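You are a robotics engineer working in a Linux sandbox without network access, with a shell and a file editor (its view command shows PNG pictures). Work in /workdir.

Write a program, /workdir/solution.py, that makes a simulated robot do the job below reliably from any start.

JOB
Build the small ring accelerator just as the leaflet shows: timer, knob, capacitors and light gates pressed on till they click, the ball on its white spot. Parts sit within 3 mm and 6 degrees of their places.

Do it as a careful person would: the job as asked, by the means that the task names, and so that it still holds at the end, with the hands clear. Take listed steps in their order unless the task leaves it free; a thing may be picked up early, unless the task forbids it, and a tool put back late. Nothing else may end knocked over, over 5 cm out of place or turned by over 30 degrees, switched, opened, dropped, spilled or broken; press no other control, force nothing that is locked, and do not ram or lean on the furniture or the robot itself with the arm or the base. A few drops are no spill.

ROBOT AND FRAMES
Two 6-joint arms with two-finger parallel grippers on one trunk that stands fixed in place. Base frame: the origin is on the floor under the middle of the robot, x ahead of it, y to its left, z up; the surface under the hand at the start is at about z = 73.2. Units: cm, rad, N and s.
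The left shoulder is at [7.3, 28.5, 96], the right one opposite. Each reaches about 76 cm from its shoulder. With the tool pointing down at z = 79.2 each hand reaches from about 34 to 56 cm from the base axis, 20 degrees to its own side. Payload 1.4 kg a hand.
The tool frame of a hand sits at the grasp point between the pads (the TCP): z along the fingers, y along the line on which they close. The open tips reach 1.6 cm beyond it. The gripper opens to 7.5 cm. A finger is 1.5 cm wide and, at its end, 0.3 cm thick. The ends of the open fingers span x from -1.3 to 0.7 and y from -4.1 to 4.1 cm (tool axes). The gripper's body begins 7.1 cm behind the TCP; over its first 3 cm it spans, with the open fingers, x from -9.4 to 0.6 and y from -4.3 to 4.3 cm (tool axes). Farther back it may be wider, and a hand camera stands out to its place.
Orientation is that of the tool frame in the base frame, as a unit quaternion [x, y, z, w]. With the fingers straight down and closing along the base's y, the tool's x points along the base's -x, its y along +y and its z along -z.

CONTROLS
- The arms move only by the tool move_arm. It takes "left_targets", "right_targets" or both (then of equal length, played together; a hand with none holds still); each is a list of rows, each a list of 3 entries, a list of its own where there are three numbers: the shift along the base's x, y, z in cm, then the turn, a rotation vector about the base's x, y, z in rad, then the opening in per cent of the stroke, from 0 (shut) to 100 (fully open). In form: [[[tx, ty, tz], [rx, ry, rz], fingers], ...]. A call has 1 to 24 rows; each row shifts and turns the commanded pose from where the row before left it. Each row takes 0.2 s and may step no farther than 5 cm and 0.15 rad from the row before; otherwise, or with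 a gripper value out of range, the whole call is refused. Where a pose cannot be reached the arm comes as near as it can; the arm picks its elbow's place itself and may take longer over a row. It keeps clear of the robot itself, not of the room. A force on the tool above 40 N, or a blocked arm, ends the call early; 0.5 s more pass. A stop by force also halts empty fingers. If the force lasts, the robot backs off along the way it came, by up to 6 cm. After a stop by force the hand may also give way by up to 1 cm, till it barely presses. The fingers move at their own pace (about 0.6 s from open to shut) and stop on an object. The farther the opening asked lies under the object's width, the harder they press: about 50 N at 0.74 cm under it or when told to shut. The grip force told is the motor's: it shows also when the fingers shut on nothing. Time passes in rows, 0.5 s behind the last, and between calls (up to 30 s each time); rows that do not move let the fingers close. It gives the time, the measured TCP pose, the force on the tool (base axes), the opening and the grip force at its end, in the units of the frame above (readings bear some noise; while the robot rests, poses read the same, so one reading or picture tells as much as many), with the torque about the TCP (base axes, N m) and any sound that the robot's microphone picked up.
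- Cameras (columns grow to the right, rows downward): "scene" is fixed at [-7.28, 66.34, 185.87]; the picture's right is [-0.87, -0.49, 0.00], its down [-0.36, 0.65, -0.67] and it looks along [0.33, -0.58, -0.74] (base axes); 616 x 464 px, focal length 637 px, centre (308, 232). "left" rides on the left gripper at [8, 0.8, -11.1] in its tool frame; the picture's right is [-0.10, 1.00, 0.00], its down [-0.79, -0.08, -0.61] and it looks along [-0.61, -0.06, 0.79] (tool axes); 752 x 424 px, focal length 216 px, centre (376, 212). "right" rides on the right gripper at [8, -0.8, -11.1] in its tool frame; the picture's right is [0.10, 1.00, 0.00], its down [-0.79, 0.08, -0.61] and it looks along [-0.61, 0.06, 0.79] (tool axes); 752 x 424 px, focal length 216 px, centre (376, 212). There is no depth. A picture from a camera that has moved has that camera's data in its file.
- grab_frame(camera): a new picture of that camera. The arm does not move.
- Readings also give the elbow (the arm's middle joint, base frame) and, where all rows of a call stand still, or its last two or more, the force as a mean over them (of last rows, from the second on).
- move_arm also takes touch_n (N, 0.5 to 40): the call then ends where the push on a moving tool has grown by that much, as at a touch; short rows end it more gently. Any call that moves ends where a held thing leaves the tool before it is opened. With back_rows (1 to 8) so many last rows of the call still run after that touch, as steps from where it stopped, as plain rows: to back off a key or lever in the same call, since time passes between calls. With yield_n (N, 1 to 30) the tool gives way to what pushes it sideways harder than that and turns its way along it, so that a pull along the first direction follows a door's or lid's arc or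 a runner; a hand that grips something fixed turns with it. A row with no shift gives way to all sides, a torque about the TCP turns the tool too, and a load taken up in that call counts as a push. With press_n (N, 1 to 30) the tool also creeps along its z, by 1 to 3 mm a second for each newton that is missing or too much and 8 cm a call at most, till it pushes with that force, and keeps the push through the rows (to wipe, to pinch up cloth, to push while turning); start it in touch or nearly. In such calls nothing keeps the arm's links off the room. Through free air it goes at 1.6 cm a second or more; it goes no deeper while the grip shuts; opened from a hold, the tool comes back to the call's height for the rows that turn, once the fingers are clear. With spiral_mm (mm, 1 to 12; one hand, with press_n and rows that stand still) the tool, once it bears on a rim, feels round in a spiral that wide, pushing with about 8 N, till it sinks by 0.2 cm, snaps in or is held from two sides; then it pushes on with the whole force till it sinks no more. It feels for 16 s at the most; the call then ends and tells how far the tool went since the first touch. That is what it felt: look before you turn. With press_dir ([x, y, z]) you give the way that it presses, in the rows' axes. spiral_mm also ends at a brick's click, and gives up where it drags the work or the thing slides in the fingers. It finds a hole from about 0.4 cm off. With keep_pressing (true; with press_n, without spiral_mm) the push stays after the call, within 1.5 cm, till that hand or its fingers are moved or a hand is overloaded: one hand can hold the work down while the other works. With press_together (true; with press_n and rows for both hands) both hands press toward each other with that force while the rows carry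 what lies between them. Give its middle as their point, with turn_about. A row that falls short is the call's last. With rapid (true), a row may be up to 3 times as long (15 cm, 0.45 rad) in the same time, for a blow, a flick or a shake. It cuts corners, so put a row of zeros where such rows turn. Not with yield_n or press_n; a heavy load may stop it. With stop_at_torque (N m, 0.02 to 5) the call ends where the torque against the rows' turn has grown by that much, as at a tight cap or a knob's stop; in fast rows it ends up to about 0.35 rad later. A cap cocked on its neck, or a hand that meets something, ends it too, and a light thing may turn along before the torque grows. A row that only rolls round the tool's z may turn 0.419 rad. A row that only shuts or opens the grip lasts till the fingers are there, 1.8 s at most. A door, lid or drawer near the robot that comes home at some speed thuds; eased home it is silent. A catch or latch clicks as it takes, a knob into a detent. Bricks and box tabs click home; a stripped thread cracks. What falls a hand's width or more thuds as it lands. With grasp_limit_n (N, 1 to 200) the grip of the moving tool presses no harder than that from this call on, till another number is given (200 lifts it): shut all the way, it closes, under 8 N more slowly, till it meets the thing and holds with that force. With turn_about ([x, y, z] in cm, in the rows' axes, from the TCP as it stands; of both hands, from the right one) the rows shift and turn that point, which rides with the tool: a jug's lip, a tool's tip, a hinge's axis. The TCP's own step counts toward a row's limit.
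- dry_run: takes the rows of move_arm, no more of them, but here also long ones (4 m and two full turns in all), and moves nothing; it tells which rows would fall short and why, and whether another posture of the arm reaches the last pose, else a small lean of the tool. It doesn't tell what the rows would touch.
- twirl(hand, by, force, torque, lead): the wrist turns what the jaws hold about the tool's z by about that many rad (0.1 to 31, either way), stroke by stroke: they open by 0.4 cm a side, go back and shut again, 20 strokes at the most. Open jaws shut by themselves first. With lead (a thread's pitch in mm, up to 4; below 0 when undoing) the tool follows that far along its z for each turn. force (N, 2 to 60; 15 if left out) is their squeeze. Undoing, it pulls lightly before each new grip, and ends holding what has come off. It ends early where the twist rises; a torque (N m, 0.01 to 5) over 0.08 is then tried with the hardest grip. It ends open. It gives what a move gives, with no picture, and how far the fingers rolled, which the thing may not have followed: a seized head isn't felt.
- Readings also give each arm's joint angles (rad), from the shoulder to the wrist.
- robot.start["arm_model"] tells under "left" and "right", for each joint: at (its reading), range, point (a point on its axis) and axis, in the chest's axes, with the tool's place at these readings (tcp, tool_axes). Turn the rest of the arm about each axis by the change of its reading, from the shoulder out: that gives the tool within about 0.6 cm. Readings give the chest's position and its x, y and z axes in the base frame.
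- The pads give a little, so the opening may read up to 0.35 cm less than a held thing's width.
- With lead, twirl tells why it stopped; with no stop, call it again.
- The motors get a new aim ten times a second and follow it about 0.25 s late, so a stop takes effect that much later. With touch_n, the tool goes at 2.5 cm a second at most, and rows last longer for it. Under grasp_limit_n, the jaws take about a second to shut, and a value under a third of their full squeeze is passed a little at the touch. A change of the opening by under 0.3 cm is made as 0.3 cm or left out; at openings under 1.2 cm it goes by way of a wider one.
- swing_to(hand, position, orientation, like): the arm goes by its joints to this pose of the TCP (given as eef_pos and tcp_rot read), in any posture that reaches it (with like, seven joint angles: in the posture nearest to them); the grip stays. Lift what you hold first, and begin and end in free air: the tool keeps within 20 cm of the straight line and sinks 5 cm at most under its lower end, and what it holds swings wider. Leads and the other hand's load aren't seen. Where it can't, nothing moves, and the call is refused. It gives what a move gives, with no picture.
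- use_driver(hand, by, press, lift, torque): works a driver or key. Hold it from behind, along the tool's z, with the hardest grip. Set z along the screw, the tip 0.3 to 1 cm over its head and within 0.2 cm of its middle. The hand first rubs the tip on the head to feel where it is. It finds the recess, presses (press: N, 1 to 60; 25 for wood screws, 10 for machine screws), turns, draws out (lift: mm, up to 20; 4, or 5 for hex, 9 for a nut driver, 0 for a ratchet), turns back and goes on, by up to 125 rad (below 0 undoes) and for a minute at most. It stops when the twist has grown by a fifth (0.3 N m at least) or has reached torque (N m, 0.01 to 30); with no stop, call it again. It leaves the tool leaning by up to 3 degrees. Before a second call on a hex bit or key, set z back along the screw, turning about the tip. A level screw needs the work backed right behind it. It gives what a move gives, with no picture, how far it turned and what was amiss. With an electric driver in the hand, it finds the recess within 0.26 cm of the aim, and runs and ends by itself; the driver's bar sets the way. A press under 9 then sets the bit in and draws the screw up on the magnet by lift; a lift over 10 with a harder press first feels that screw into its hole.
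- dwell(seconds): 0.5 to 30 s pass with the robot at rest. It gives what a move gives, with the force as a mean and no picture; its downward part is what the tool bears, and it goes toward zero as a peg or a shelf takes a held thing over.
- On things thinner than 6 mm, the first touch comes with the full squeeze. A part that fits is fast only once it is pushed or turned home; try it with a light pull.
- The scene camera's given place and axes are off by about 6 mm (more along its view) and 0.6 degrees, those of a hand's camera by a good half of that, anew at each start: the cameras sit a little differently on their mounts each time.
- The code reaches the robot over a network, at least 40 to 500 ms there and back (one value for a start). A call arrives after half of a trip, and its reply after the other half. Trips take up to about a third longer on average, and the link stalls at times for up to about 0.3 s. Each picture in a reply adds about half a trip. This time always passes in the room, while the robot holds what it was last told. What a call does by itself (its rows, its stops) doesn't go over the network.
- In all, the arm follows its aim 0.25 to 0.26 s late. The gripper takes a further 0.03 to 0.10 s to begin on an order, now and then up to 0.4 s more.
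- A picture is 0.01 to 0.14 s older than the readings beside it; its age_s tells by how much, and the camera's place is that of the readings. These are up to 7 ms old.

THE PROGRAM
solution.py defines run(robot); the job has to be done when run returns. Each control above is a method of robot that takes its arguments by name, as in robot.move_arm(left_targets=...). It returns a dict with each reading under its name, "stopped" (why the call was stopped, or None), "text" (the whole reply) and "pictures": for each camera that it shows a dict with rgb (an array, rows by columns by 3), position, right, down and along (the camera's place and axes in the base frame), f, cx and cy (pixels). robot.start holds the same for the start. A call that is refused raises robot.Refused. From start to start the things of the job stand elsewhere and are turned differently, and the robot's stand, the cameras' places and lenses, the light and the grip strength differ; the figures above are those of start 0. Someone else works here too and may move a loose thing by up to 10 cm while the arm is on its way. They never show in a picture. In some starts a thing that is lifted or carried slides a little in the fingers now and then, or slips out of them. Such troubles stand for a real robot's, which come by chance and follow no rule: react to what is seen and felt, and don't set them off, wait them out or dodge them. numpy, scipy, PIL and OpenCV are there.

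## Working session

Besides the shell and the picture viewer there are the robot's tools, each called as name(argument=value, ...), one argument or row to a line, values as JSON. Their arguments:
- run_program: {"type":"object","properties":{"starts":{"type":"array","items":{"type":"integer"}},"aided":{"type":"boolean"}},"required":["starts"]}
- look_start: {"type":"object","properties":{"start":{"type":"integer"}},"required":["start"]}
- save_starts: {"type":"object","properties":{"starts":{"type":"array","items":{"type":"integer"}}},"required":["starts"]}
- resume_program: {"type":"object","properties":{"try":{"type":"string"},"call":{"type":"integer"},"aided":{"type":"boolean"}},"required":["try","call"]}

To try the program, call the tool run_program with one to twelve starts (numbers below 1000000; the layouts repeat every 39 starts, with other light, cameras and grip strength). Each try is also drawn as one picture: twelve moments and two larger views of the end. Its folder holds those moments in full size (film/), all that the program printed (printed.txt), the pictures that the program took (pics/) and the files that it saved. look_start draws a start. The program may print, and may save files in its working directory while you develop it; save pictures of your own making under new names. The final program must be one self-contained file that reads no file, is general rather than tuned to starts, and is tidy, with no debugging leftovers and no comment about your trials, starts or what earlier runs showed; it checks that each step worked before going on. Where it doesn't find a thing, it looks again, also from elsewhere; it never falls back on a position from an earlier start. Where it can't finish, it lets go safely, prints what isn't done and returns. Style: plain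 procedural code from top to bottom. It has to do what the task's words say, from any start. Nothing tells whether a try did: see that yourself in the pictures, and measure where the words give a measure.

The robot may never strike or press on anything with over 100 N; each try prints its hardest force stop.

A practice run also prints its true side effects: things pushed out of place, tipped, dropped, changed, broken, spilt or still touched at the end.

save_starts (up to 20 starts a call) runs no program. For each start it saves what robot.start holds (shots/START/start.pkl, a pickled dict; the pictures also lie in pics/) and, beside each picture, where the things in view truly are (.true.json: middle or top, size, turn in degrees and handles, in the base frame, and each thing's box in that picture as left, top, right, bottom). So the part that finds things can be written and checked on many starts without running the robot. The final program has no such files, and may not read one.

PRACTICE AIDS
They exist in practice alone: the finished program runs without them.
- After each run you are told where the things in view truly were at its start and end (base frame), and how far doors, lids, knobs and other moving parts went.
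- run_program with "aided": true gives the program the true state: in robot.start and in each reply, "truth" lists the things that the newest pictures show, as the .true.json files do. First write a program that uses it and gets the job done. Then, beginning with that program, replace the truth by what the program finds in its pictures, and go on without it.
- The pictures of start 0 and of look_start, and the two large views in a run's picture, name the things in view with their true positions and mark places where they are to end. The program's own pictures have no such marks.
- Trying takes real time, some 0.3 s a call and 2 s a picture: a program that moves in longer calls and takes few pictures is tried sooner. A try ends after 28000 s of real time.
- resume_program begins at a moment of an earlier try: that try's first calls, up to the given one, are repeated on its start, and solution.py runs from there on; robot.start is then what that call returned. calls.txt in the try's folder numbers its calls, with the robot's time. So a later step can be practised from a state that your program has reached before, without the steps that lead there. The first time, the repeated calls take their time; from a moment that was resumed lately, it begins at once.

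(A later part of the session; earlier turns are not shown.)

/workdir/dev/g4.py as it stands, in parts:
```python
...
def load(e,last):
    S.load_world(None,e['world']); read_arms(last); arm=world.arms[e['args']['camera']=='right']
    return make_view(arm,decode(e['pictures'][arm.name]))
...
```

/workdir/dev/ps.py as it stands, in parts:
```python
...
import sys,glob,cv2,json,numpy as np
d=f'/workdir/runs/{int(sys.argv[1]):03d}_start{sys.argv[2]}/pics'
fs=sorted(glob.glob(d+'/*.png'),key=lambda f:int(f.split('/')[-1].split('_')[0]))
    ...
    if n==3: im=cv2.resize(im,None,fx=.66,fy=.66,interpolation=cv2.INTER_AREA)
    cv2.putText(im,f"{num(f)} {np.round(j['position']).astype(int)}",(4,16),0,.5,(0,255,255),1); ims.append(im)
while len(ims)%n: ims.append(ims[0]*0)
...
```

run_program(
  starts=[390,391,395,398,402,406,408,414,417,428],
)

```text
start 390: the program ran to its end; ended at 2213 s after 1224 calls; force stops 1, the hardest at 46 N; side effects: none; picture: runs/036_start390/film.png
truly, at the start (base frame, cm): ring board middle [40.1, -34.0, 74.7], turned -93.0 degrees; track curve middle [23.0, -1.4, 74.5], turned -3.0 degrees; track curve middle [30.6, -5.2, 74.5], turned -3.0 degrees; track curve middle [40.0, -5.8, 74.5], turned -170.0 degrees; track curve middle [54.0, -5.4, 74.5], turned -161.0 degrees; orange coil stage middle [28.5, -65.4, 75.6], turned -23.0 degrees; blue coil stage middle [26.7, -82.4, 75.6], turned -7.0 degrees; lock clip middle [33.8, 8.1, 74.9], turned -93.0 degrees; lock clip middle [48.7, 12.4, 74.9], turned 14.0 degrees; lock clip middle [52.7, 5.7, 74.9], turned -18.0 degrees; lock clip middle [57.8, 17.7, 74.7], turned -29.0 degrees; lock clip middle [37.8, 17.8, 74.7], turned -47.0 degrees; lock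 clip middle [23.8, 15.3, 74.9], turned 127.0 degrees; running ball middle [45.6, -81.1, 73.9], turned -157.0 degrees; light gate middle [22.2, -50.2, 73.9], turned 9.0 degrees; light gate middle [46.7, -60.4, 73.9], turned -71.0 degrees
truly, at the end (base frame, cm): ring board middle [35.4, -22.0, 74.7], turned -112.0 degrees; track curve middle [43.8, -14.6, 75.6], turned 23.0 degrees; track curve middle [36.4, -33.2, 75.6], turned -67.0 degrees; track curve middle [34.4, -10.8, 75.6], turned 113.0 degrees; track curve middle [27.1, -29.5, 75.6], turned -157.0 degrees; orange coil stage middle [27.3, -18.9, 76.7], turned -112.0 degrees; blue coil stage middle [43.5, -25.3, 76.7], turned 69.0 degrees; lock clip middle [41.2, -7.5, 76.6], turned -21.0 degrees; lock clip middle [29.6, -36.6, 76.6], turned -22.0 degrees; lock clip middle [23.6, -22.7, 76.6], turned 68.0 degrees; lock clip middle [43.5, -30.6, 76.6], turned 68.0 degrees; lock clip middle [47.2, -21.4, 76.6], turned -112.0 degrees; lock clip middle [23.0, -5.5, 74.0], turned -25.0 degrees; light gate middle [41.6, -28.2, 78.3], turned 69.0 degrees; light gate middle [29.2, -16.0, 78.3], turned -112.0 degrees; film capacitor middle [32.6, -29.1, 76.0], turned -112.0 degrees
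Taking up the track curve afresh: the arm has not arrived: stopped in row 4 (right hand): the held thing left the tool; the commanded pose is now the measured one.
Taking up the light gate afresh: the part does not go onto its place.
Taking up the light gate afresh: the fingers have met something.
Taking up the light gate afresh: the fingers have met something.
Taking up the light gate afresh: the fingers have met something.
Taking up the light gate afresh: something lies under the part.
Taking up the light gate afresh: the way down is stopped: stopped in row 1 (right hand): the force on the tool changed by as much as was asked; the commanded pose now lies on the row's line, as far along as the tool got.
Taking up the light gate afresh: the fingers have met something.
Taking up the light gate afresh: the way down is stopped: stopped in row 1 (right hand): the force on the tool changed by as much as was asked; the commanded pose now lies on the row's line, as far along as the tool got.
Taking up the light gate afresh: something lies under the part.
Taking up the light gate afresh: the board is not where it was.
The accelerator is built.

start 391: the program ran to its end; ended at 1092 s after 903 calls; force stops 0; side effects: none; picture: runs/036_start391/film.png
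truly, at the start (base frame, cm): ring board middle [33.7, -19.2, 74.7], turned -94.0 degrees; track curve middle [19.5, 11.8, 74.5], turned 3.0 degrees; track curve middle [31.3, 10.2, 74.5], turned -8.0 degrees; track curve middle [39.6, 10.5, 74.5], turned 2.0 degrees; track curve middle [47.8, 8.7, 74.5], turned -6.0 degrees; orange coil stage middle [39.3, -64.3, 75.6], turned 102.0 degrees; blue coil stage middle [31.1, -52.5, 75.6], turned 15.0 degrees; lock clip middle [56.8, 19.2, 74.8], turned 106.0 degrees; lock clip middle [68.2, 4.2, 74.7], turned -174.0 degrees; lock clip middle [48.9, 33.0, 74.7], turned 112.0 degrees; lock clip middle [23.1, 24.6, 74.9], turned 6.0 degrees; lock clip middle [40.9, 27.9, 74.9], turned -123.0 degrees; lock clip middle [35.3, 32.9, 74.7], turned -148.0 degrees; running ball middle [53.8, -31.0, 73.9], turned -97.0 degrees; light gate middle [40.4, -45.5, 73.9], turned -72.0 degrees; light gate middle [31.2, -61.6, 73.9], turned -158.0 degrees
truly, at the end (base frame, cm): ring board middle [33.7, -19.2, 74.7], turned -94.0 degrees; track curve middle [28.0, -28.8, 75.6], turned -139.0 degrees; track curve middle [29.4, -8.9, 75.6], turned 131.0 degrees; track curve middle [38.0, -29.6, 75.6], turned -50.0 degrees; track curve middle [39.5, -9.7, 75.6], turned 41.0 degrees; orange coil stage middle [25.1, -18.6, 76.7], turned -94.0 degrees; blue coil stage middle [42.4, -19.9, 76.7], turned 86.0 degrees; lock clip middle [34.9, -3.6, 76.6], turned -4.0 degrees; lock clip middle [44.8, -15.1, 76.6], turned 86.0 degrees; lock clip middle [44.0, -25.0, 76.6], turned 86.0 degrees; lock clip middle [23.5, -13.5, 76.6], turned 86.0 degrees; lock clip middle [32.6, -34.9, 76.6], turned 176.0 degrees; lock clip middle [22.7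, -23.4, 76.6], turned 86.0 degrees; running ball middle [25.5, -22.2, 76.9], turned 170.0 degrees; light gate middle [26.0, -15.2, 78.3], turned -94.0 degrees; light gate middle [41.4, -23.3, 78.3], turned 86.0 degrees
Taking up the capacitor afresh: the arm has not arrived: stopped in row 9 (right hand): the held thing left the tool; the commanded pose is now the measured one.
The accelerator is built.

start 395: the program ran to its end; ended at 1686 s after 1013 calls; force stops 0; side effects: none; picture: runs/036_start395/film.png
truly, at the start (base frame, cm): ring board middle [46.2, -19.5, 74.7], turned -90.0 degrees; track curve middle [30.4, 14.4, 74.5], turned 169.0 degrees; track curve middle [40.7, 8.8, 74.5], turned 0.0 degrees; track curve middle [52.7, 15.0, 74.5], turned -92.0 degrees; track curve middle [68.0, 15.7, 74.4], turned -3.0 degrees; orange coil stage middle [46.3, -47.6, 75.6], turned -170.0 degrees; blue coil stage middle [32.5, -45.0, 75.6], turned 85.0 degrees; lock clip middle [35.1, 28.3, 74.9], turned -76.0 degrees; lock clip middle [53.1, 25.8, 74.9], turned 179.0 degrees; lock clip middle [60.0, 22.1, 74.9], turned -138.0 degrees; lock clip middle [41.6, 23.3, 74.9], turned -92.0 degrees; lock clip middle [48.0, 31.8, 74.8], turned -131.0 degrees; lock clip middle [50.6, 4.2, 74.9], turned -36.0 degrees; running ball middle [60.3, -55.2, 73.9], turned 40.0 degrees; light gate middle [65.3, -57.5, 73.9], turned -9.0 degrees; light gate middle [68.6, -64.3, 73.7], turned -32.0 degrees
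truly, at the end (base frame, cm): ring board middle [46.2, -19.5, 74.7], turned -90.0 degrees; track curve middle [51.2, -9.5, 75.6], turned 45.0 degrees; track curve middle [41.2, -9.5, 75.6], turned 135.0 degrees; track curve middle [51.2, -29.5, 75.6], turned -45.0 degrees; track curve middle [41.2, -29.5, 75.6], turned -135.0 degrees; orange coil stage middle [37.6, -19.5, 76.7], turned -90.0 degrees; blue coil stage middle [54.9, -19.5, 76.7], turned 90.0 degrees; lock clip middle [57.0, -24.5, 76.6], turned 90.0 degrees; lock clip middle [46.2, -35.2, 76.6], turned -180.0 degrees; lock clip middle [35.6, -24.5, 76.6], turned 90.0 degrees; lock clip middle [46.2, -3.8, 76.6], turned -179.0 degrees; lock clip middle [56.9, -14.5, 76.6], turned -90.0 degrees; lock clip middle [35.5, -14.5, 76.6], turned -89.0 degrees; running ball middle [38.3, -23.1, 76.9], turned 61.0 degrees; light gate middle [38.2, -16.1, 78.3], turned 91.0 degrees; light gate middle [54.2, -22.9, 78.3], turned -90.0 degrees
The accelerator is built.

start 398: the program ran to its end; ended at 1105 s after 935 calls; force stops 0; side effects: none; picture: runs/036_start398/film.png
truly, at the start (base frame, cm): ring board middle [33.0, -9.7, 74.7], turned -86.0 degrees; track curve middle [21.0, 28.8, 74.5], turned 9.0 degrees; track curve middle [31.5, 30.1, 74.5], turned 1.0 degrees; track curve middle [39.7, 38.1, 74.5], turned 175.0 degrees; track curve middle [49.4, 42.9, 74.5], turned 161.0 degrees; orange coil stage middle [55.2, -28.8, 75.6], turned 59.0 degrees; blue coil stage middle [19.3, -37.3, 75.6], turned -112.0 degrees; lock clip middle [26.9, 43.5, 74.9], turned -88.0 degrees; lock clip middle [46.9, 21.2, 74.9], turned 76.0 degrees; lock clip middle [32.4, 44.4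, 74.9], turned -87.0 degrees; lock clip middle [36.2, 53.6, 74.7], turned 12.0 degrees; lock clip middle [51.7, 3.3, 74.9], turned -25.0 degrees; lock clip middle [66.1, 27.3, 74.7], turned -14.0 degrees; running ball middle [26.1, -46.9, 73.9], turned 47.0 degrees; light gate middle [57.9, -39.4, 73.7], turned 111.0 degrees; light gate middle [52.7, -47.8, 73.9], turned -139.0 degrees
truly, at the end (base frame, cm): ring board middle [33.0, -9.7, 74.7], turned -86.0 degrees; track curve middle [37.2, 0.6, 75.6], turned 50.0 degrees; track curve middle [28.8, -20.1, 75.6], turned -131.0 degrees; track curve middle [27.2, -0.2, 75.6], turned 139.0 degrees; track curve middle [38.8, -19.3, 75.6], turned -41.0 degrees; orange coil stage middle [24.3, -10.3, 76.7], turned -86.0 degrees; blue coil stage middle [41.7, -9.1, 76.7], turned 95.0 degrees; lock clip middle [21.9, -5.5, 76.6], turned -86.0 degrees; lock clip middle [22.7, -15.5, 76.6], turned 94.0 degrees; lock clip middle [34.2, -25.4, 76.6], turned 4.0 degrees; lock clip middle [44.0, -13.9, 76.6], turned 94.0 degrees; lock clip middle [31.8, 5.9, 76.6], turned -175.0 degrees; lock clip middle [43.3, -3.9, 76.6], turned -85.0 degrees; light gate middle [24.7, -6.9, 78.3], turned -85.0 degrees; light gate middle [41.3, -12.5, 78.3], turned 95.0 degrees; film capacitor middle [33.6, -17.3, 76.0], turned -86.0 degrees
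Taking up the blue coil afresh: the arm has not arrived: None.
Taking up the track curve afresh: the grasp does not suit the part as it lies.
Taking up the track curve afresh: the arm has not arrived: stopped in row 4 (left hand): the held thing left the tool; the commanded pose is now the measured one.
The accelerator is built.

start 402: the program ran to its end; ended at 1163 s after 1014 calls; force stops 1, the hardest at 40 N; side effects: none; picture: runs/036_start402/film.png
truly, at the start (base frame, cm): ring board middle [36.5, -31.1, 74.7], turned 4.0 degrees; track curve middle [23.6, 4.9, 74.5], turned -1.0 degrees; track curve middle [31.8, -1.3, 74.5], turned 4.0 degrees; track curve middle [39.6, -4.5, 74.5], turned 2.0 degrees; track curve middle [47.7, 10.4, 74.5], turned -97.0 degrees; orange coil stage middle [37.3, -58.3, 75.6], turned 160.0 degrees; blue coil stage middle [24.3, -79.3, 75.6], turned -113.0 degrees; lock clip middle [18.1, 10.8, 74.9], turned 94.0 degrees; lock clip middle [58.4, -11.1, 74.7], turned -155.0 degrees; lock clip middle [23.6, 16.2, 74.8], turned 178.0 degrees; lock clip middle [32.9, -13.2, 74.9], turned -9.0 degrees; lock clip middle [34.4, 17.1, 74.8], turned -123.0 degrees; lock clip middle [35.8, 12.5, 74.9], turned -176.0 degrees; running ball middle [38.4, -82.7, 73.9], turned -92.0 degrees; light gate middle [19.4, -59.1, 73.9], turned -73.0 degrees; light gate middle [39.7, -71.3, 73.9], turned 77.0 degrees
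truly, at the end (base frame, cm): ring board middle [36.5, -31.1, 74.7], turned 4.0 degrees; track curve middle [46.1, -25.4, 75.6], turned 49.0 degrees; track curve middle [46.8, -35.4, 75.6], turned -41.0 degrees; track curve middle [26.9, -36.8, 75.6], turned -131.0 degrees; track curve middle [26.1, -26.9, 75.6], turned 139.0 degrees; orange coil stage middle [37.2, -39.8, 76.7], turned 4.0 degrees; blue coil stage middle [35.9, -22.5, 76.7], turned -175.0 degrees; lock clip middle [32.3, -42.1, 76.6], turned 4.0 degrees; lock clip middle [52.1, -29.9, 76.6], turned 94.0 degrees; lock clip middle [40.7, -20.1, 76.6], turned -175.0 degrees; lock clip middle [42.3, -41.4, 76.6], turned 4.0 degrees; lock clip middle [20.8, -32.3, 76.6], turned 94.0 degrees; lock clip middle [30.7, -20.9, 76.6], turned -176.0 degrees; running ball middle [40.7, -38.9, 76.9], turned 45.0 degrees; light gate middle [39.3, -22.9, 78.3], turned -176.0 degrees; light gate middle [33.7, -39.4, 78.3], turned 4.0 degrees
Taking up the capacitor afresh: the way down is stopped: stopped in row 1 (right hand): the force on the tool passed its limit at 40 N (the readings are from after the stop); the commanded pose is now the measured one.
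Taking up the lock clip afresh: the fingers have met something.
Taking up the lock clip afresh: the arm has not arrived: None.
Taking up the lock clip afresh: the arm has not arrived: None.
Taking up the lock clip afresh: the arm has not arrived: None.
Taking up the lock clip afresh: the arm has not arrived: None.
Taking up the lock clip afresh: the arm has not arrived: None.
The accelerator is built.

start 406: the program ran to its end; ended at 1364 s after 1001 calls; force stops 0; side effects: none; picture: runs/036_start406/film.png
truly, at the start (base frame, cm): ring board middle [45.6, 6.4, 74.7], turned 0.0 degrees; track curve middle [30.5, 30.7, 74.5], turned 6.0 degrees; track curve middle [40.4, 39.6, 74.5], turned 1.0 degrees; track curve middle [48.1, 38.6, 74.5], turned 5.0 degrees; track curve middle [61.0, 42.8, 74.5], turned 172.0 degrees; orange coil stage middle [48.3, -36.1, 75.6], turned 157.0 degrees; blue coil stage middle [41.8, -15.0, 75.6], turned -118.0 degrees; lock clip middle [52.8, 25.9, 74.9], turned 174.0 degrees; lock clip middle [41.0, 24.7, 74.9], turned -99.0 degrees; lock clip middle [67.9, 55.2, 74.7], turned 44.0 degrees; lock clip middle [52.3, 54.6, 74.9], turned 109.0 degrees; lock clip middle [45.3, 59.2, 74.9], turned -175.0 degrees; lock clip middle [33.2, 42.2, 74.9], turned 80.0 degrees; running ball middle [53.2, -27.5, 73.9], turned 164.0 degrees; light gate middle [64.1, -15.4, 73.9], turned -167.0 degrees; light gate middle [62.3, -25.6, 73.9], turned 136.0 degrees
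truly, at the end (base frame, cm): ring board middle [45.6, 6.4, 74.7], turned 0.0 degrees; track curve middle [35.6, 11.3, 75.6], turned 135.0 degrees; track curve middle [55.6, 11.4, 75.6], turned 45.0 degrees; track curve middle [35.7, 1.3, 75.6], turned -135.0 degrees; track curve middle [55.7, 1.4, 75.6], turned -45.0 degrees; orange coil stage middle [45.6, -2.3, 76.7], turned 1.0 degrees; blue coil stage middle [45.6, 15.0, 76.7], turned -180.0 degrees; lock clip middle [40.6, 17.0, 76.6], turned 1.0 degrees; lock clip middle [29.9, 6.3, 76.6], turned -90.0 degrees; lock clip middle [50.7, -4.3, 76.6], turned -179.0 degrees; lock clip middle [61.3, 6.5, 76.6], turned 90.0 degrees; lock clip middle [40.7, -4.4, 76.6], turned 0.0 degrees; lock clip middle [50.5, 17.1, 76.6], turned -180.0 degrees; running ball middle [49.2, -1.6, 76.9], turned 92.0 degrees; light gate middle [42.2, -1.7, 78.3], turned -180.0 degrees; light gate middle [49.0, 14.4, 78.3], turned 180.0 degrees
Taking up the capacitor afresh: the part does not show between the fingers.
Taking up the lock clip afresh: the board is not where it was.
The accelerator is built.

start 408: the program ran to its end; ended at 1118 s after 904 calls; force stops 0; side effects: none; picture: runs/036_start408/film.png
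truly, at the start (base frame, cm): ring board middle [36.0, -25.0, 74.7], turned -4.0 degrees; track curve middle [23.2, 0.4, 74.5], turned -5.0 degrees; track curve middle [32.3, -0.3, 74.5], turned -2.0 degrees; track curve middle [39.6, 0.5, 74.5], turned 2.0 degrees; track curve middle [48.2, -1.3, 74.5], turned -2.0 degrees; orange coil stage middle [29.9, -57.0, 75.6], turned -176.0 degrees; blue coil stage middle [48.9, -49.6, 75.6], turned -88.0 degrees; lock clip middle [20.6, 12.0, 74.9], turned 54.0 degrees; lock clip middle [53.1, 11.5, 74.9], turned -57.0 degrees; lock clip middle [25.7, 12.9, 74.9], turned -67.0 degrees; lock clip middle [36.1, 23.4, 74.7], turned 9.0 degrees; lock clip middle [35.3, 14.8, 74.9], turned 5.0 degrees; lock clip middle [58.0, 17.4, 74.7], turned 145.0 degrees; running ball middle [40.0, -66.8, 73.9], turned -163.0 degrees; light gate middle [22.1, -43.1, 73.9], turned -144.0 degrees; light gate middle [20.4, -59.1, 73.9], turned -127.0 degrees
truly, at the end (base frame, cm): ring board middle [36.0, -24.9, 74.7], turned -4.0 degrees; track curve middle [45.7, -30.6, 75.6], turned -49.0 degrees; track curve middle [26.4, -19.3, 75.6], turned 131.0 degrees; track curve middle [25.8, -29.2, 75.6], turned -139.0 degrees; track curve middle [46.4, -20.6, 75.6], turned 41.0 degrees; orange coil stage middle [35.4, -33.6, 76.7], turned -4.0 degrees; blue coil stage middle [36.6, -16.3, 76.7], turned 176.0 degrees; lock clip middle [20.4, -23.8, 76.6], turned 85.0 degrees; lock clip middle [51.7, -26.1, 76.6], turned 87.0 degrees; lock clip middle [40.3, -35.9, 76.6], turned 176.0 degrees; lock clip middle [41.8, -14.6, 76.6], turned 177.0 degrees; lock clip middle [31.8, -13.9, 76.6], turned -4.0 degrees; lock clip middle [30.3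, -35.2, 76.6], turned -4.0 degrees; running ball middle [39.0, -33.2, 76.9], turned -136.0 degrees; light gate middle [32.1, -32.6, 78.3], turned 176.0 degrees; light gate middle [40.0, -17.2, 78.3], turned -4.0 degrees
Taking up the blue coil afresh: the grasp does not suit the part as it lies.
Taking up the light gate afresh: the hand would come down before the part.
The accelerator is built.

start 414: the program ran to its end; ended at 1153 s after 950 calls; force stops 0; side effects: none; picture: runs/036_start414/film.png
truly, at the start (base frame, cm): ring board middle [37.1, -23.0, 74.7], turned 0.0 degrees; track curve middle [21.0, 3.8, 74.5], turned -2.0 degrees; track curve middle [29.3, 7.5, 74.5], turned 3.0 degrees; track curve middle [38.1, -0.4, 74.5], turned 11.0 degrees; track curve middle [51.1, 26.7, 74.5], turned 2.0 degrees; orange coil stage middle [42.3, -56.8, 75.6], turned -108.0 degrees; blue coil stage middle [22.0, -55.2, 75.6], turned -99.0 degrees; lock clip middle [28.1, -5.1, 74.9], turned 68.0 degrees; lock clip middle [32.1, 18.9, 74.9], turned -91.0 degrees; lock clip middle [49.5, -4.9, 74.9], turned 62.0 degrees; lock clip middle [40.7, 23.2, 74.9], turned -42.0 degrees; lock clip middle [46.6, 5.6, 74.9], turned -105.0 degrees; lock clip middle [43.1, 11.7, 74.9], turned -83.0 degrees; running ball middle [28.6, -57.4, 73.9], turned -67.0 degrees; light gate middle [39.3, -45.7, 73.9], turned 74.0 degrees; light gate middle [39.8, -74.2, 74.0], turned -90.0 degrees
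truly, at the end (base frame, cm): ring board middle [37.1, -23.0, 74.7], turned 0.0 degrees; track curve middle [47.1, -17.9, 75.6], turned 45.0 degrees; track curve middle [27.1, -28.0, 75.6], turned -135.0 degrees; track curve middle [47.2, -27.9, 75.6], turned -45.0 degrees; track curve middle [27.1, -18.1, 75.6], turned 135.0 degrees; orange coil stage middle [37.2, -31.7, 76.7], turned 0.0 degrees; blue coil stage middle [37.1, -14.4, 76.7], turned -180.0 degrees; lock clip middle [42.2, -33.7, 76.6], turned -180.0 degrees; lock clip middle [21.4, -23.0, 76.6], turned 90.0 degrees; lock clip middle [32.1, -12.3, 76.6], turned 180.0 degrees; lock clip middle [32.1, -33.7, 76.6], turned 0.0 degrees; lock clip middle [52.8, -23.0, 76.6], turned -90.0 degrees; lock clip middle [42.1, -12.3, 76.6], turned 0.0 degrees; running ball middle [40.8, -31.0, 76.9], turned 9.0 degrees; light gate middle [33.8, -31.0, 78.3], turned 0.0 degrees; light gate middle [40.5, -15.0, 78.3], turned 0.0 degrees
Taking up the capacitor afresh: the grasp does not suit the part as it lies.
Taking up the capacitor afresh: the grasp does not suit the part as it lies.
Taking up the timer afresh: the fingers have met something.
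Taking up the timer afresh: the fingers have met something.
Taking up the orange coil afresh: the grasp does not suit the part as it lies.
Taking up the orange coil afresh: the grasp does not suit the part as it lies.
Taking up the track curve afresh: the arm has not arrived: None.
Taking up the track curve afresh: the arm has not arrived: None.
The accelerator is built.

start 417: the program ran to its end; ended at 1008 s after 824 calls; force stops 0; side effects: none; picture: runs/036_start417/film.png
truly, at the start (base frame, cm): ring board middle [33.0, -30.3, 74.7], turned -95.0 degrees; track curve middle [22.1, 1.8, 74.5], turned -16.0 degrees; track curve middle [31.2, -1.3, 74.5], turned -176.0 degrees; track curve middle [39.4, 4.9, 74.5], turned 4.0 degrees; track curve middle [47.2, -2.2, 74.5], turned -5.0 degrees; orange coil stage middle [38.8, -66.5, 75.6], turned 12.0 degrees; blue coil stage middle [22.8, -56.4, 75.6], turned -84.0 degrees; lock clip middle [18.3, 13.7, 74.9], turned -102.0 degrees; lock clip middle [25.4, 17.8, 74.9], turned -118.0 degrees; lock clip middle [42.5, 22.0, 74.8], turned 124.0 degrees; lock clip middle [59.5, -0.8, 74.7], turned 171.0 degrees; lock clip middle [34.3, 22.4, 74.7], turned 156.0 degrees; lock clip middle [49.1, 11.0, 74.9], turned -68.0 degrees; running ball middle [34.9, -60.0, 73.9], turned -137.0 degrees; light gate middle [43.5, -78.8, 73.9], turned -152.0 degrees; light gate middle [53.9, -58.5, 73.9], turned -107.0 degrees
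truly, at the end (base frame, cm): ring board middle [33.0, -30.3, 74.7], turned -95.0 degrees; track curve middle [27.1, -39.8, 75.6], turned -140.0 degrees; track curve middle [39.0, -20.9, 75.6], turned 39.0 degrees; track curve middle [29.0, -19.9, 75.6], turned 130.0 degrees; track curve middle [37.1, -40.8, 75.6], turned -51.0 degrees; orange coil stage middle [24.4, -29.5, 76.7], turned -96.0 degrees; blue coil stage middle [41.6, -31.2, 76.7], turned 84.0 degrees; lock clip middle [31.5, -46.0, 76.6], turned 174.0 degrees; lock clip middle [22.9, -24.4, 76.6], turned -96.0 degrees; lock clip middle [44.1, -26.4, 76.6], turned -96.0 degrees; lock clip middle [43.2, -36.3, 76.6], turned 84.0 degrees; lock clip middle [34.5, -14.7, 76.6], turned 175.0 degrees; light gate middle [40.6, -34.5, 78.3], turned 85.0 degrees; light gate middle [25.4, -26.2, 78.3], turned -97.0 degrees; film capacitor middle [32.3, -37.9, 76.0], turned -96.0 degrees; film capacitor middle [33.8, -22.8, 76.0], turned -96.0 degrees
Taking up the capacitor afresh: the grasp does not suit the part as it lies.
The accelerator is built.

start 428: the program ran to its end; ended at 1264 s after 832 calls; force stops 0; side effects: none; picture: runs/036_start428/film.png
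truly, at the start (base frame, cm): ring board middle [33.7, -28.1, 74.7], turned -89.0 degrees; track curve middle [53.1, 23.2, 74.4], turned 98.0 degrees; track curve middle [30.5, 1.9, 74.5], turned 1.0 degrees; track curve middle [39.3, 4.4, 74.5], turned -5.0 degrees; track curve middle [47.9, 0.5, 74.5], turned -3.0 degrees; orange coil stage middle [18.7, -75.2, 75.6], turned -78.0 degrees; blue coil stage middle [21.4, -55.3, 75.6], turned -63.0 degrees; lock clip middle [21.8, 7.1, 74.9], turned -177.0 degrees; lock clip middle [54.4, 11.2, 74.9], turned 122.0 degrees; lock clip middle [54.9, -19.8, 74.9], turned 31.0 degrees; lock clip middle [25.9, 22.5, 74.7], turned 24.0 degrees; lock clip middle [21.6, -6.8, 74.9], turned -37.0 degrees; lock clip middle [55.5, -7.3, 74.9], turned 81.0 degrees; running ball middle [30.2, -59.6, 73.9], turned -48.0 degrees; light gate middle [34.7, -52.3, 73.9], turned 84.0 degrees; light gate middle [56.2, -66.0, 73.9], turned 0.0 degrees
truly, at the end (base frame, cm): ring board middle [33.7, -28.1, 74.7], turned -89.0 degrees; track curve middle [28.9, -38.1, 75.6], turned -134.0 degrees; track curve middle [38.9, -38.0, 75.6], turned -44.0 degrees; track curve middle [28.6, -18.1, 75.6], turned 136.0 degrees; track curve middle [38.6, -18.0, 75.6], turned 46.0 degrees; orange coil stage middle [25.1, -28.2, 76.7], turned -89.0 degrees; blue coil stage middle [42.4, -28.0, 76.7], turned 91.0 degrees; lock clip middle [33.9, -43.8, 76.6], turned -179.0 degrees; lock clip middle [44.5, -32.9, 76.6], turned -89.0 degrees; lock clip middle [44.3, -22.9, 76.6], turned -91.0 degrees; lock clip middle [23.0, -23.2, 76.6], turned -89.0 degrees; lock clip middle [33.5, -12.4, 76.6], turned 1.0 degrees; light gate middle [25.7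, -24.8, 78.3], turned -90.0 degrees; light gate middle [41.8, -31.4, 78.3], turned -89.0 degrees; film capacitor middle [33.8, -35.7, 76.0], turned 91.0 degrees; film capacitor middle [33.7, -20.5, 76.0], turned -89.0 degrees
The accelerator is built.
```

```bash
cd /workdir; python dev/lastp.py 36; cat dev/lastp.py | head -20
```

```text
# lastp.py run : the last hand picture of each try
import sys,glob,cv2,numpy as np
ims=[]
for d in sorted(glob.glob('/workdir/runs/%03d_start*'%int(sys.argv[1]))):
    f=sorted(glob.glob(d+'/pics/*.png'),key=lambda f:int(f.split('/')[-1].split('_')[0]))[-1]
    im=cv2.imread(f)[::-1,::-1][140:400,226:526].copy(); im=cv2.resize(im,None,fx=1.25,fy=1.25,interpolation=cv2.INTER_CUBIC)
    cv2.putText(im,d.split('start')[-1],(4,18),0,.6,(0,255,255),1); ims.append(im)
while len(ims)%4: ims.append(ims[0]*0)
cv2.imwrite('/workdir/v/a.png',np.vstack([np.hstack(ims[i:i+4]) for i in range(0,len(ims),4)]))
```

View /workdir/v/a.png

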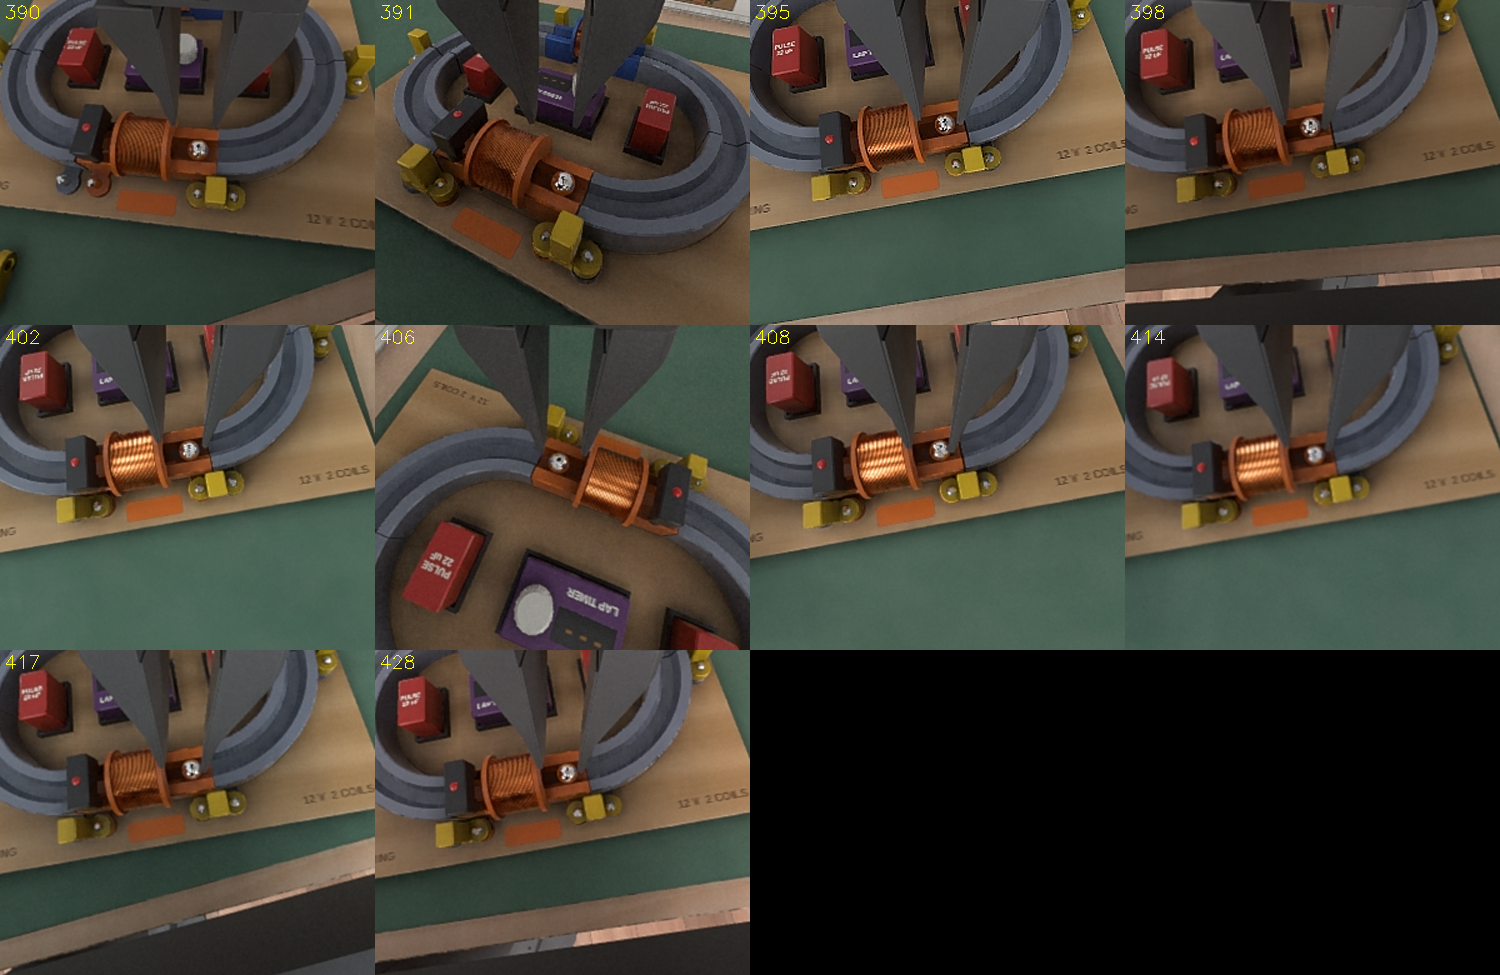

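```bash
cd /workdir; ls runs/036_start390/pics/*.png | sed 's/.*\///; s/_.*//' | sort -n | tail -62 | tr '\n' ' '; ls runs/036_start417/film; python - <<'E'
import cv2,numpy as np
ims=[]
for s in (417,428):
    im=cv2.imread(f'runs/036_start{s}/film.png'); print(im.shape); h=im.shape[0]
    ims.append(im[int(h*.55):])
im=np.vstack(ims); cv2.imwrite('v/b.png',im)
E
```

```text
792 809 815 819 833 837 840 856 860 864 867 886 891 903 905 918 920 931 937 942 949 952 964 976 988 993 996 1005 1022 1027 1030 1045 1053 1066 1073 1077 1082 1091 1097 1112 1117 1120 1134 1143 1148 1152 1157 1170 1173 1177 1180 1196 1200 1203 1206 1226 1239 1250 1258 1261 1265 1290 00_0s.png
01_40s.png
02_83s.png
03_126s.png
04_187s.png
05_258s.png
06_319s.png
07_436s.png
08_605s.png
09_746s.png
10_880s.png
11_1008s.png
(1000, 1280, 3)
(1000, 1280, 3)
```

View /workdir/v/b.png

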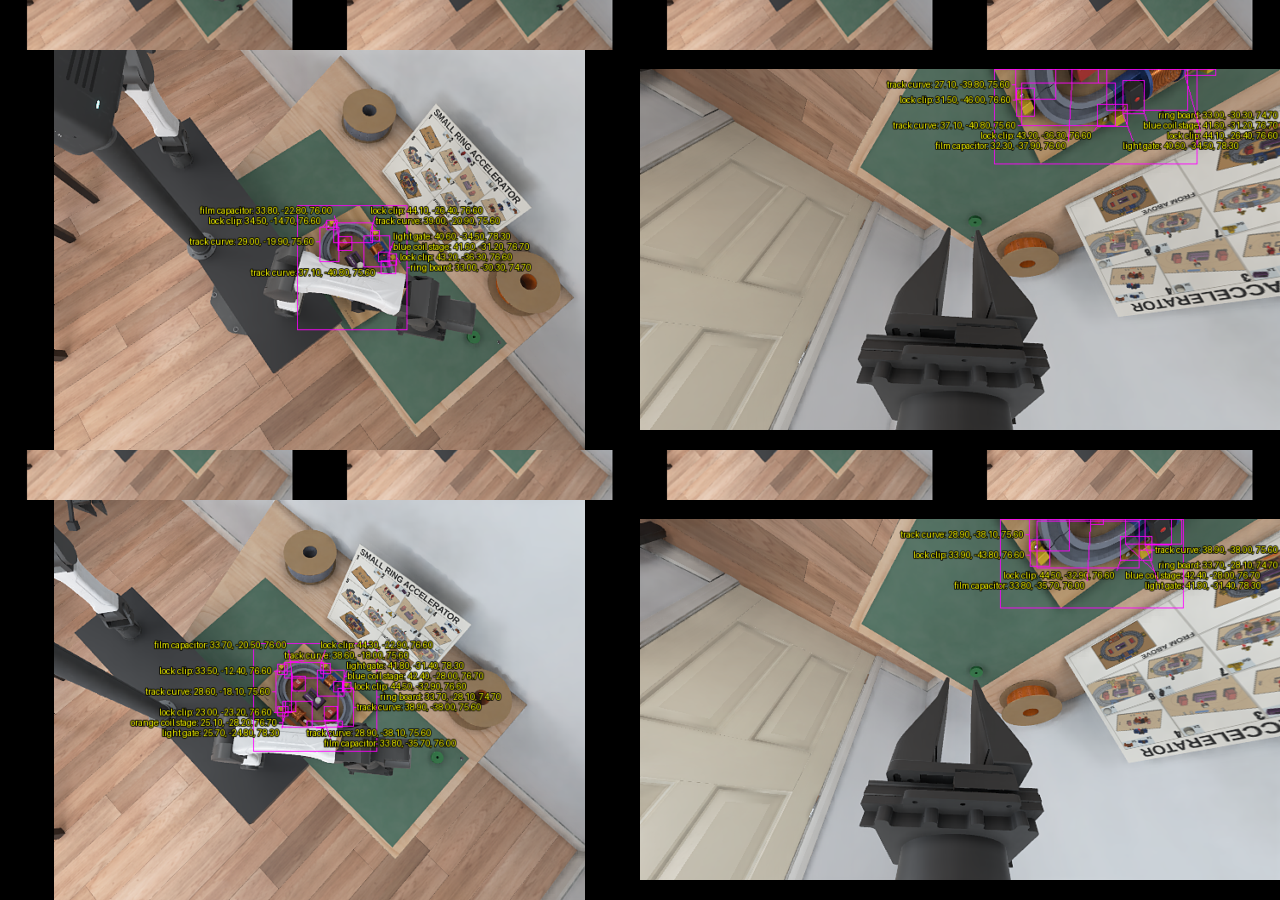

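```bash
cd /workdir; cat > dev/pc.py <<'E'
# pc.py run start first last : central crops of the program's pictures
import sys,glob,cv2,json,numpy as np
d=f'/workdir/runs/{int(sys.argv[1]):03d}_start{sys.argv[2]}/pics'
num=lambda f:int(f.split('/')[-1].split('_')[0])
fs=[f for f in sorted(glob.glob(d+'/*.png'),key=num) if int(sys.argv[3])<=num(f)<=int(sys.argv[4])]
ims=[]
for f in fs:
    im=cv2.imread(f)[::-1,::-1][130:400,226:526].copy(); j=json.load(open(f[:-3]+'json'))
    im=(255*(im/255.)**.75).astype(np.uint8)
    cv2.putText(im,f"{num(f)} {np.round(j['position']).astype(int)}",(4,16),0,.5,(0,255,255),1); ims.append(im)
while len(ims)%5: ims.append(ims[0]*0)
cv2.imwrite('/workdir/v/a.png',np.vstack([np.hstack(ims[i:i+5]) for i in range(0,len(ims),5)]))
E
python dev/pc.py 36 390 856 1030
```

```text
(no output)
```

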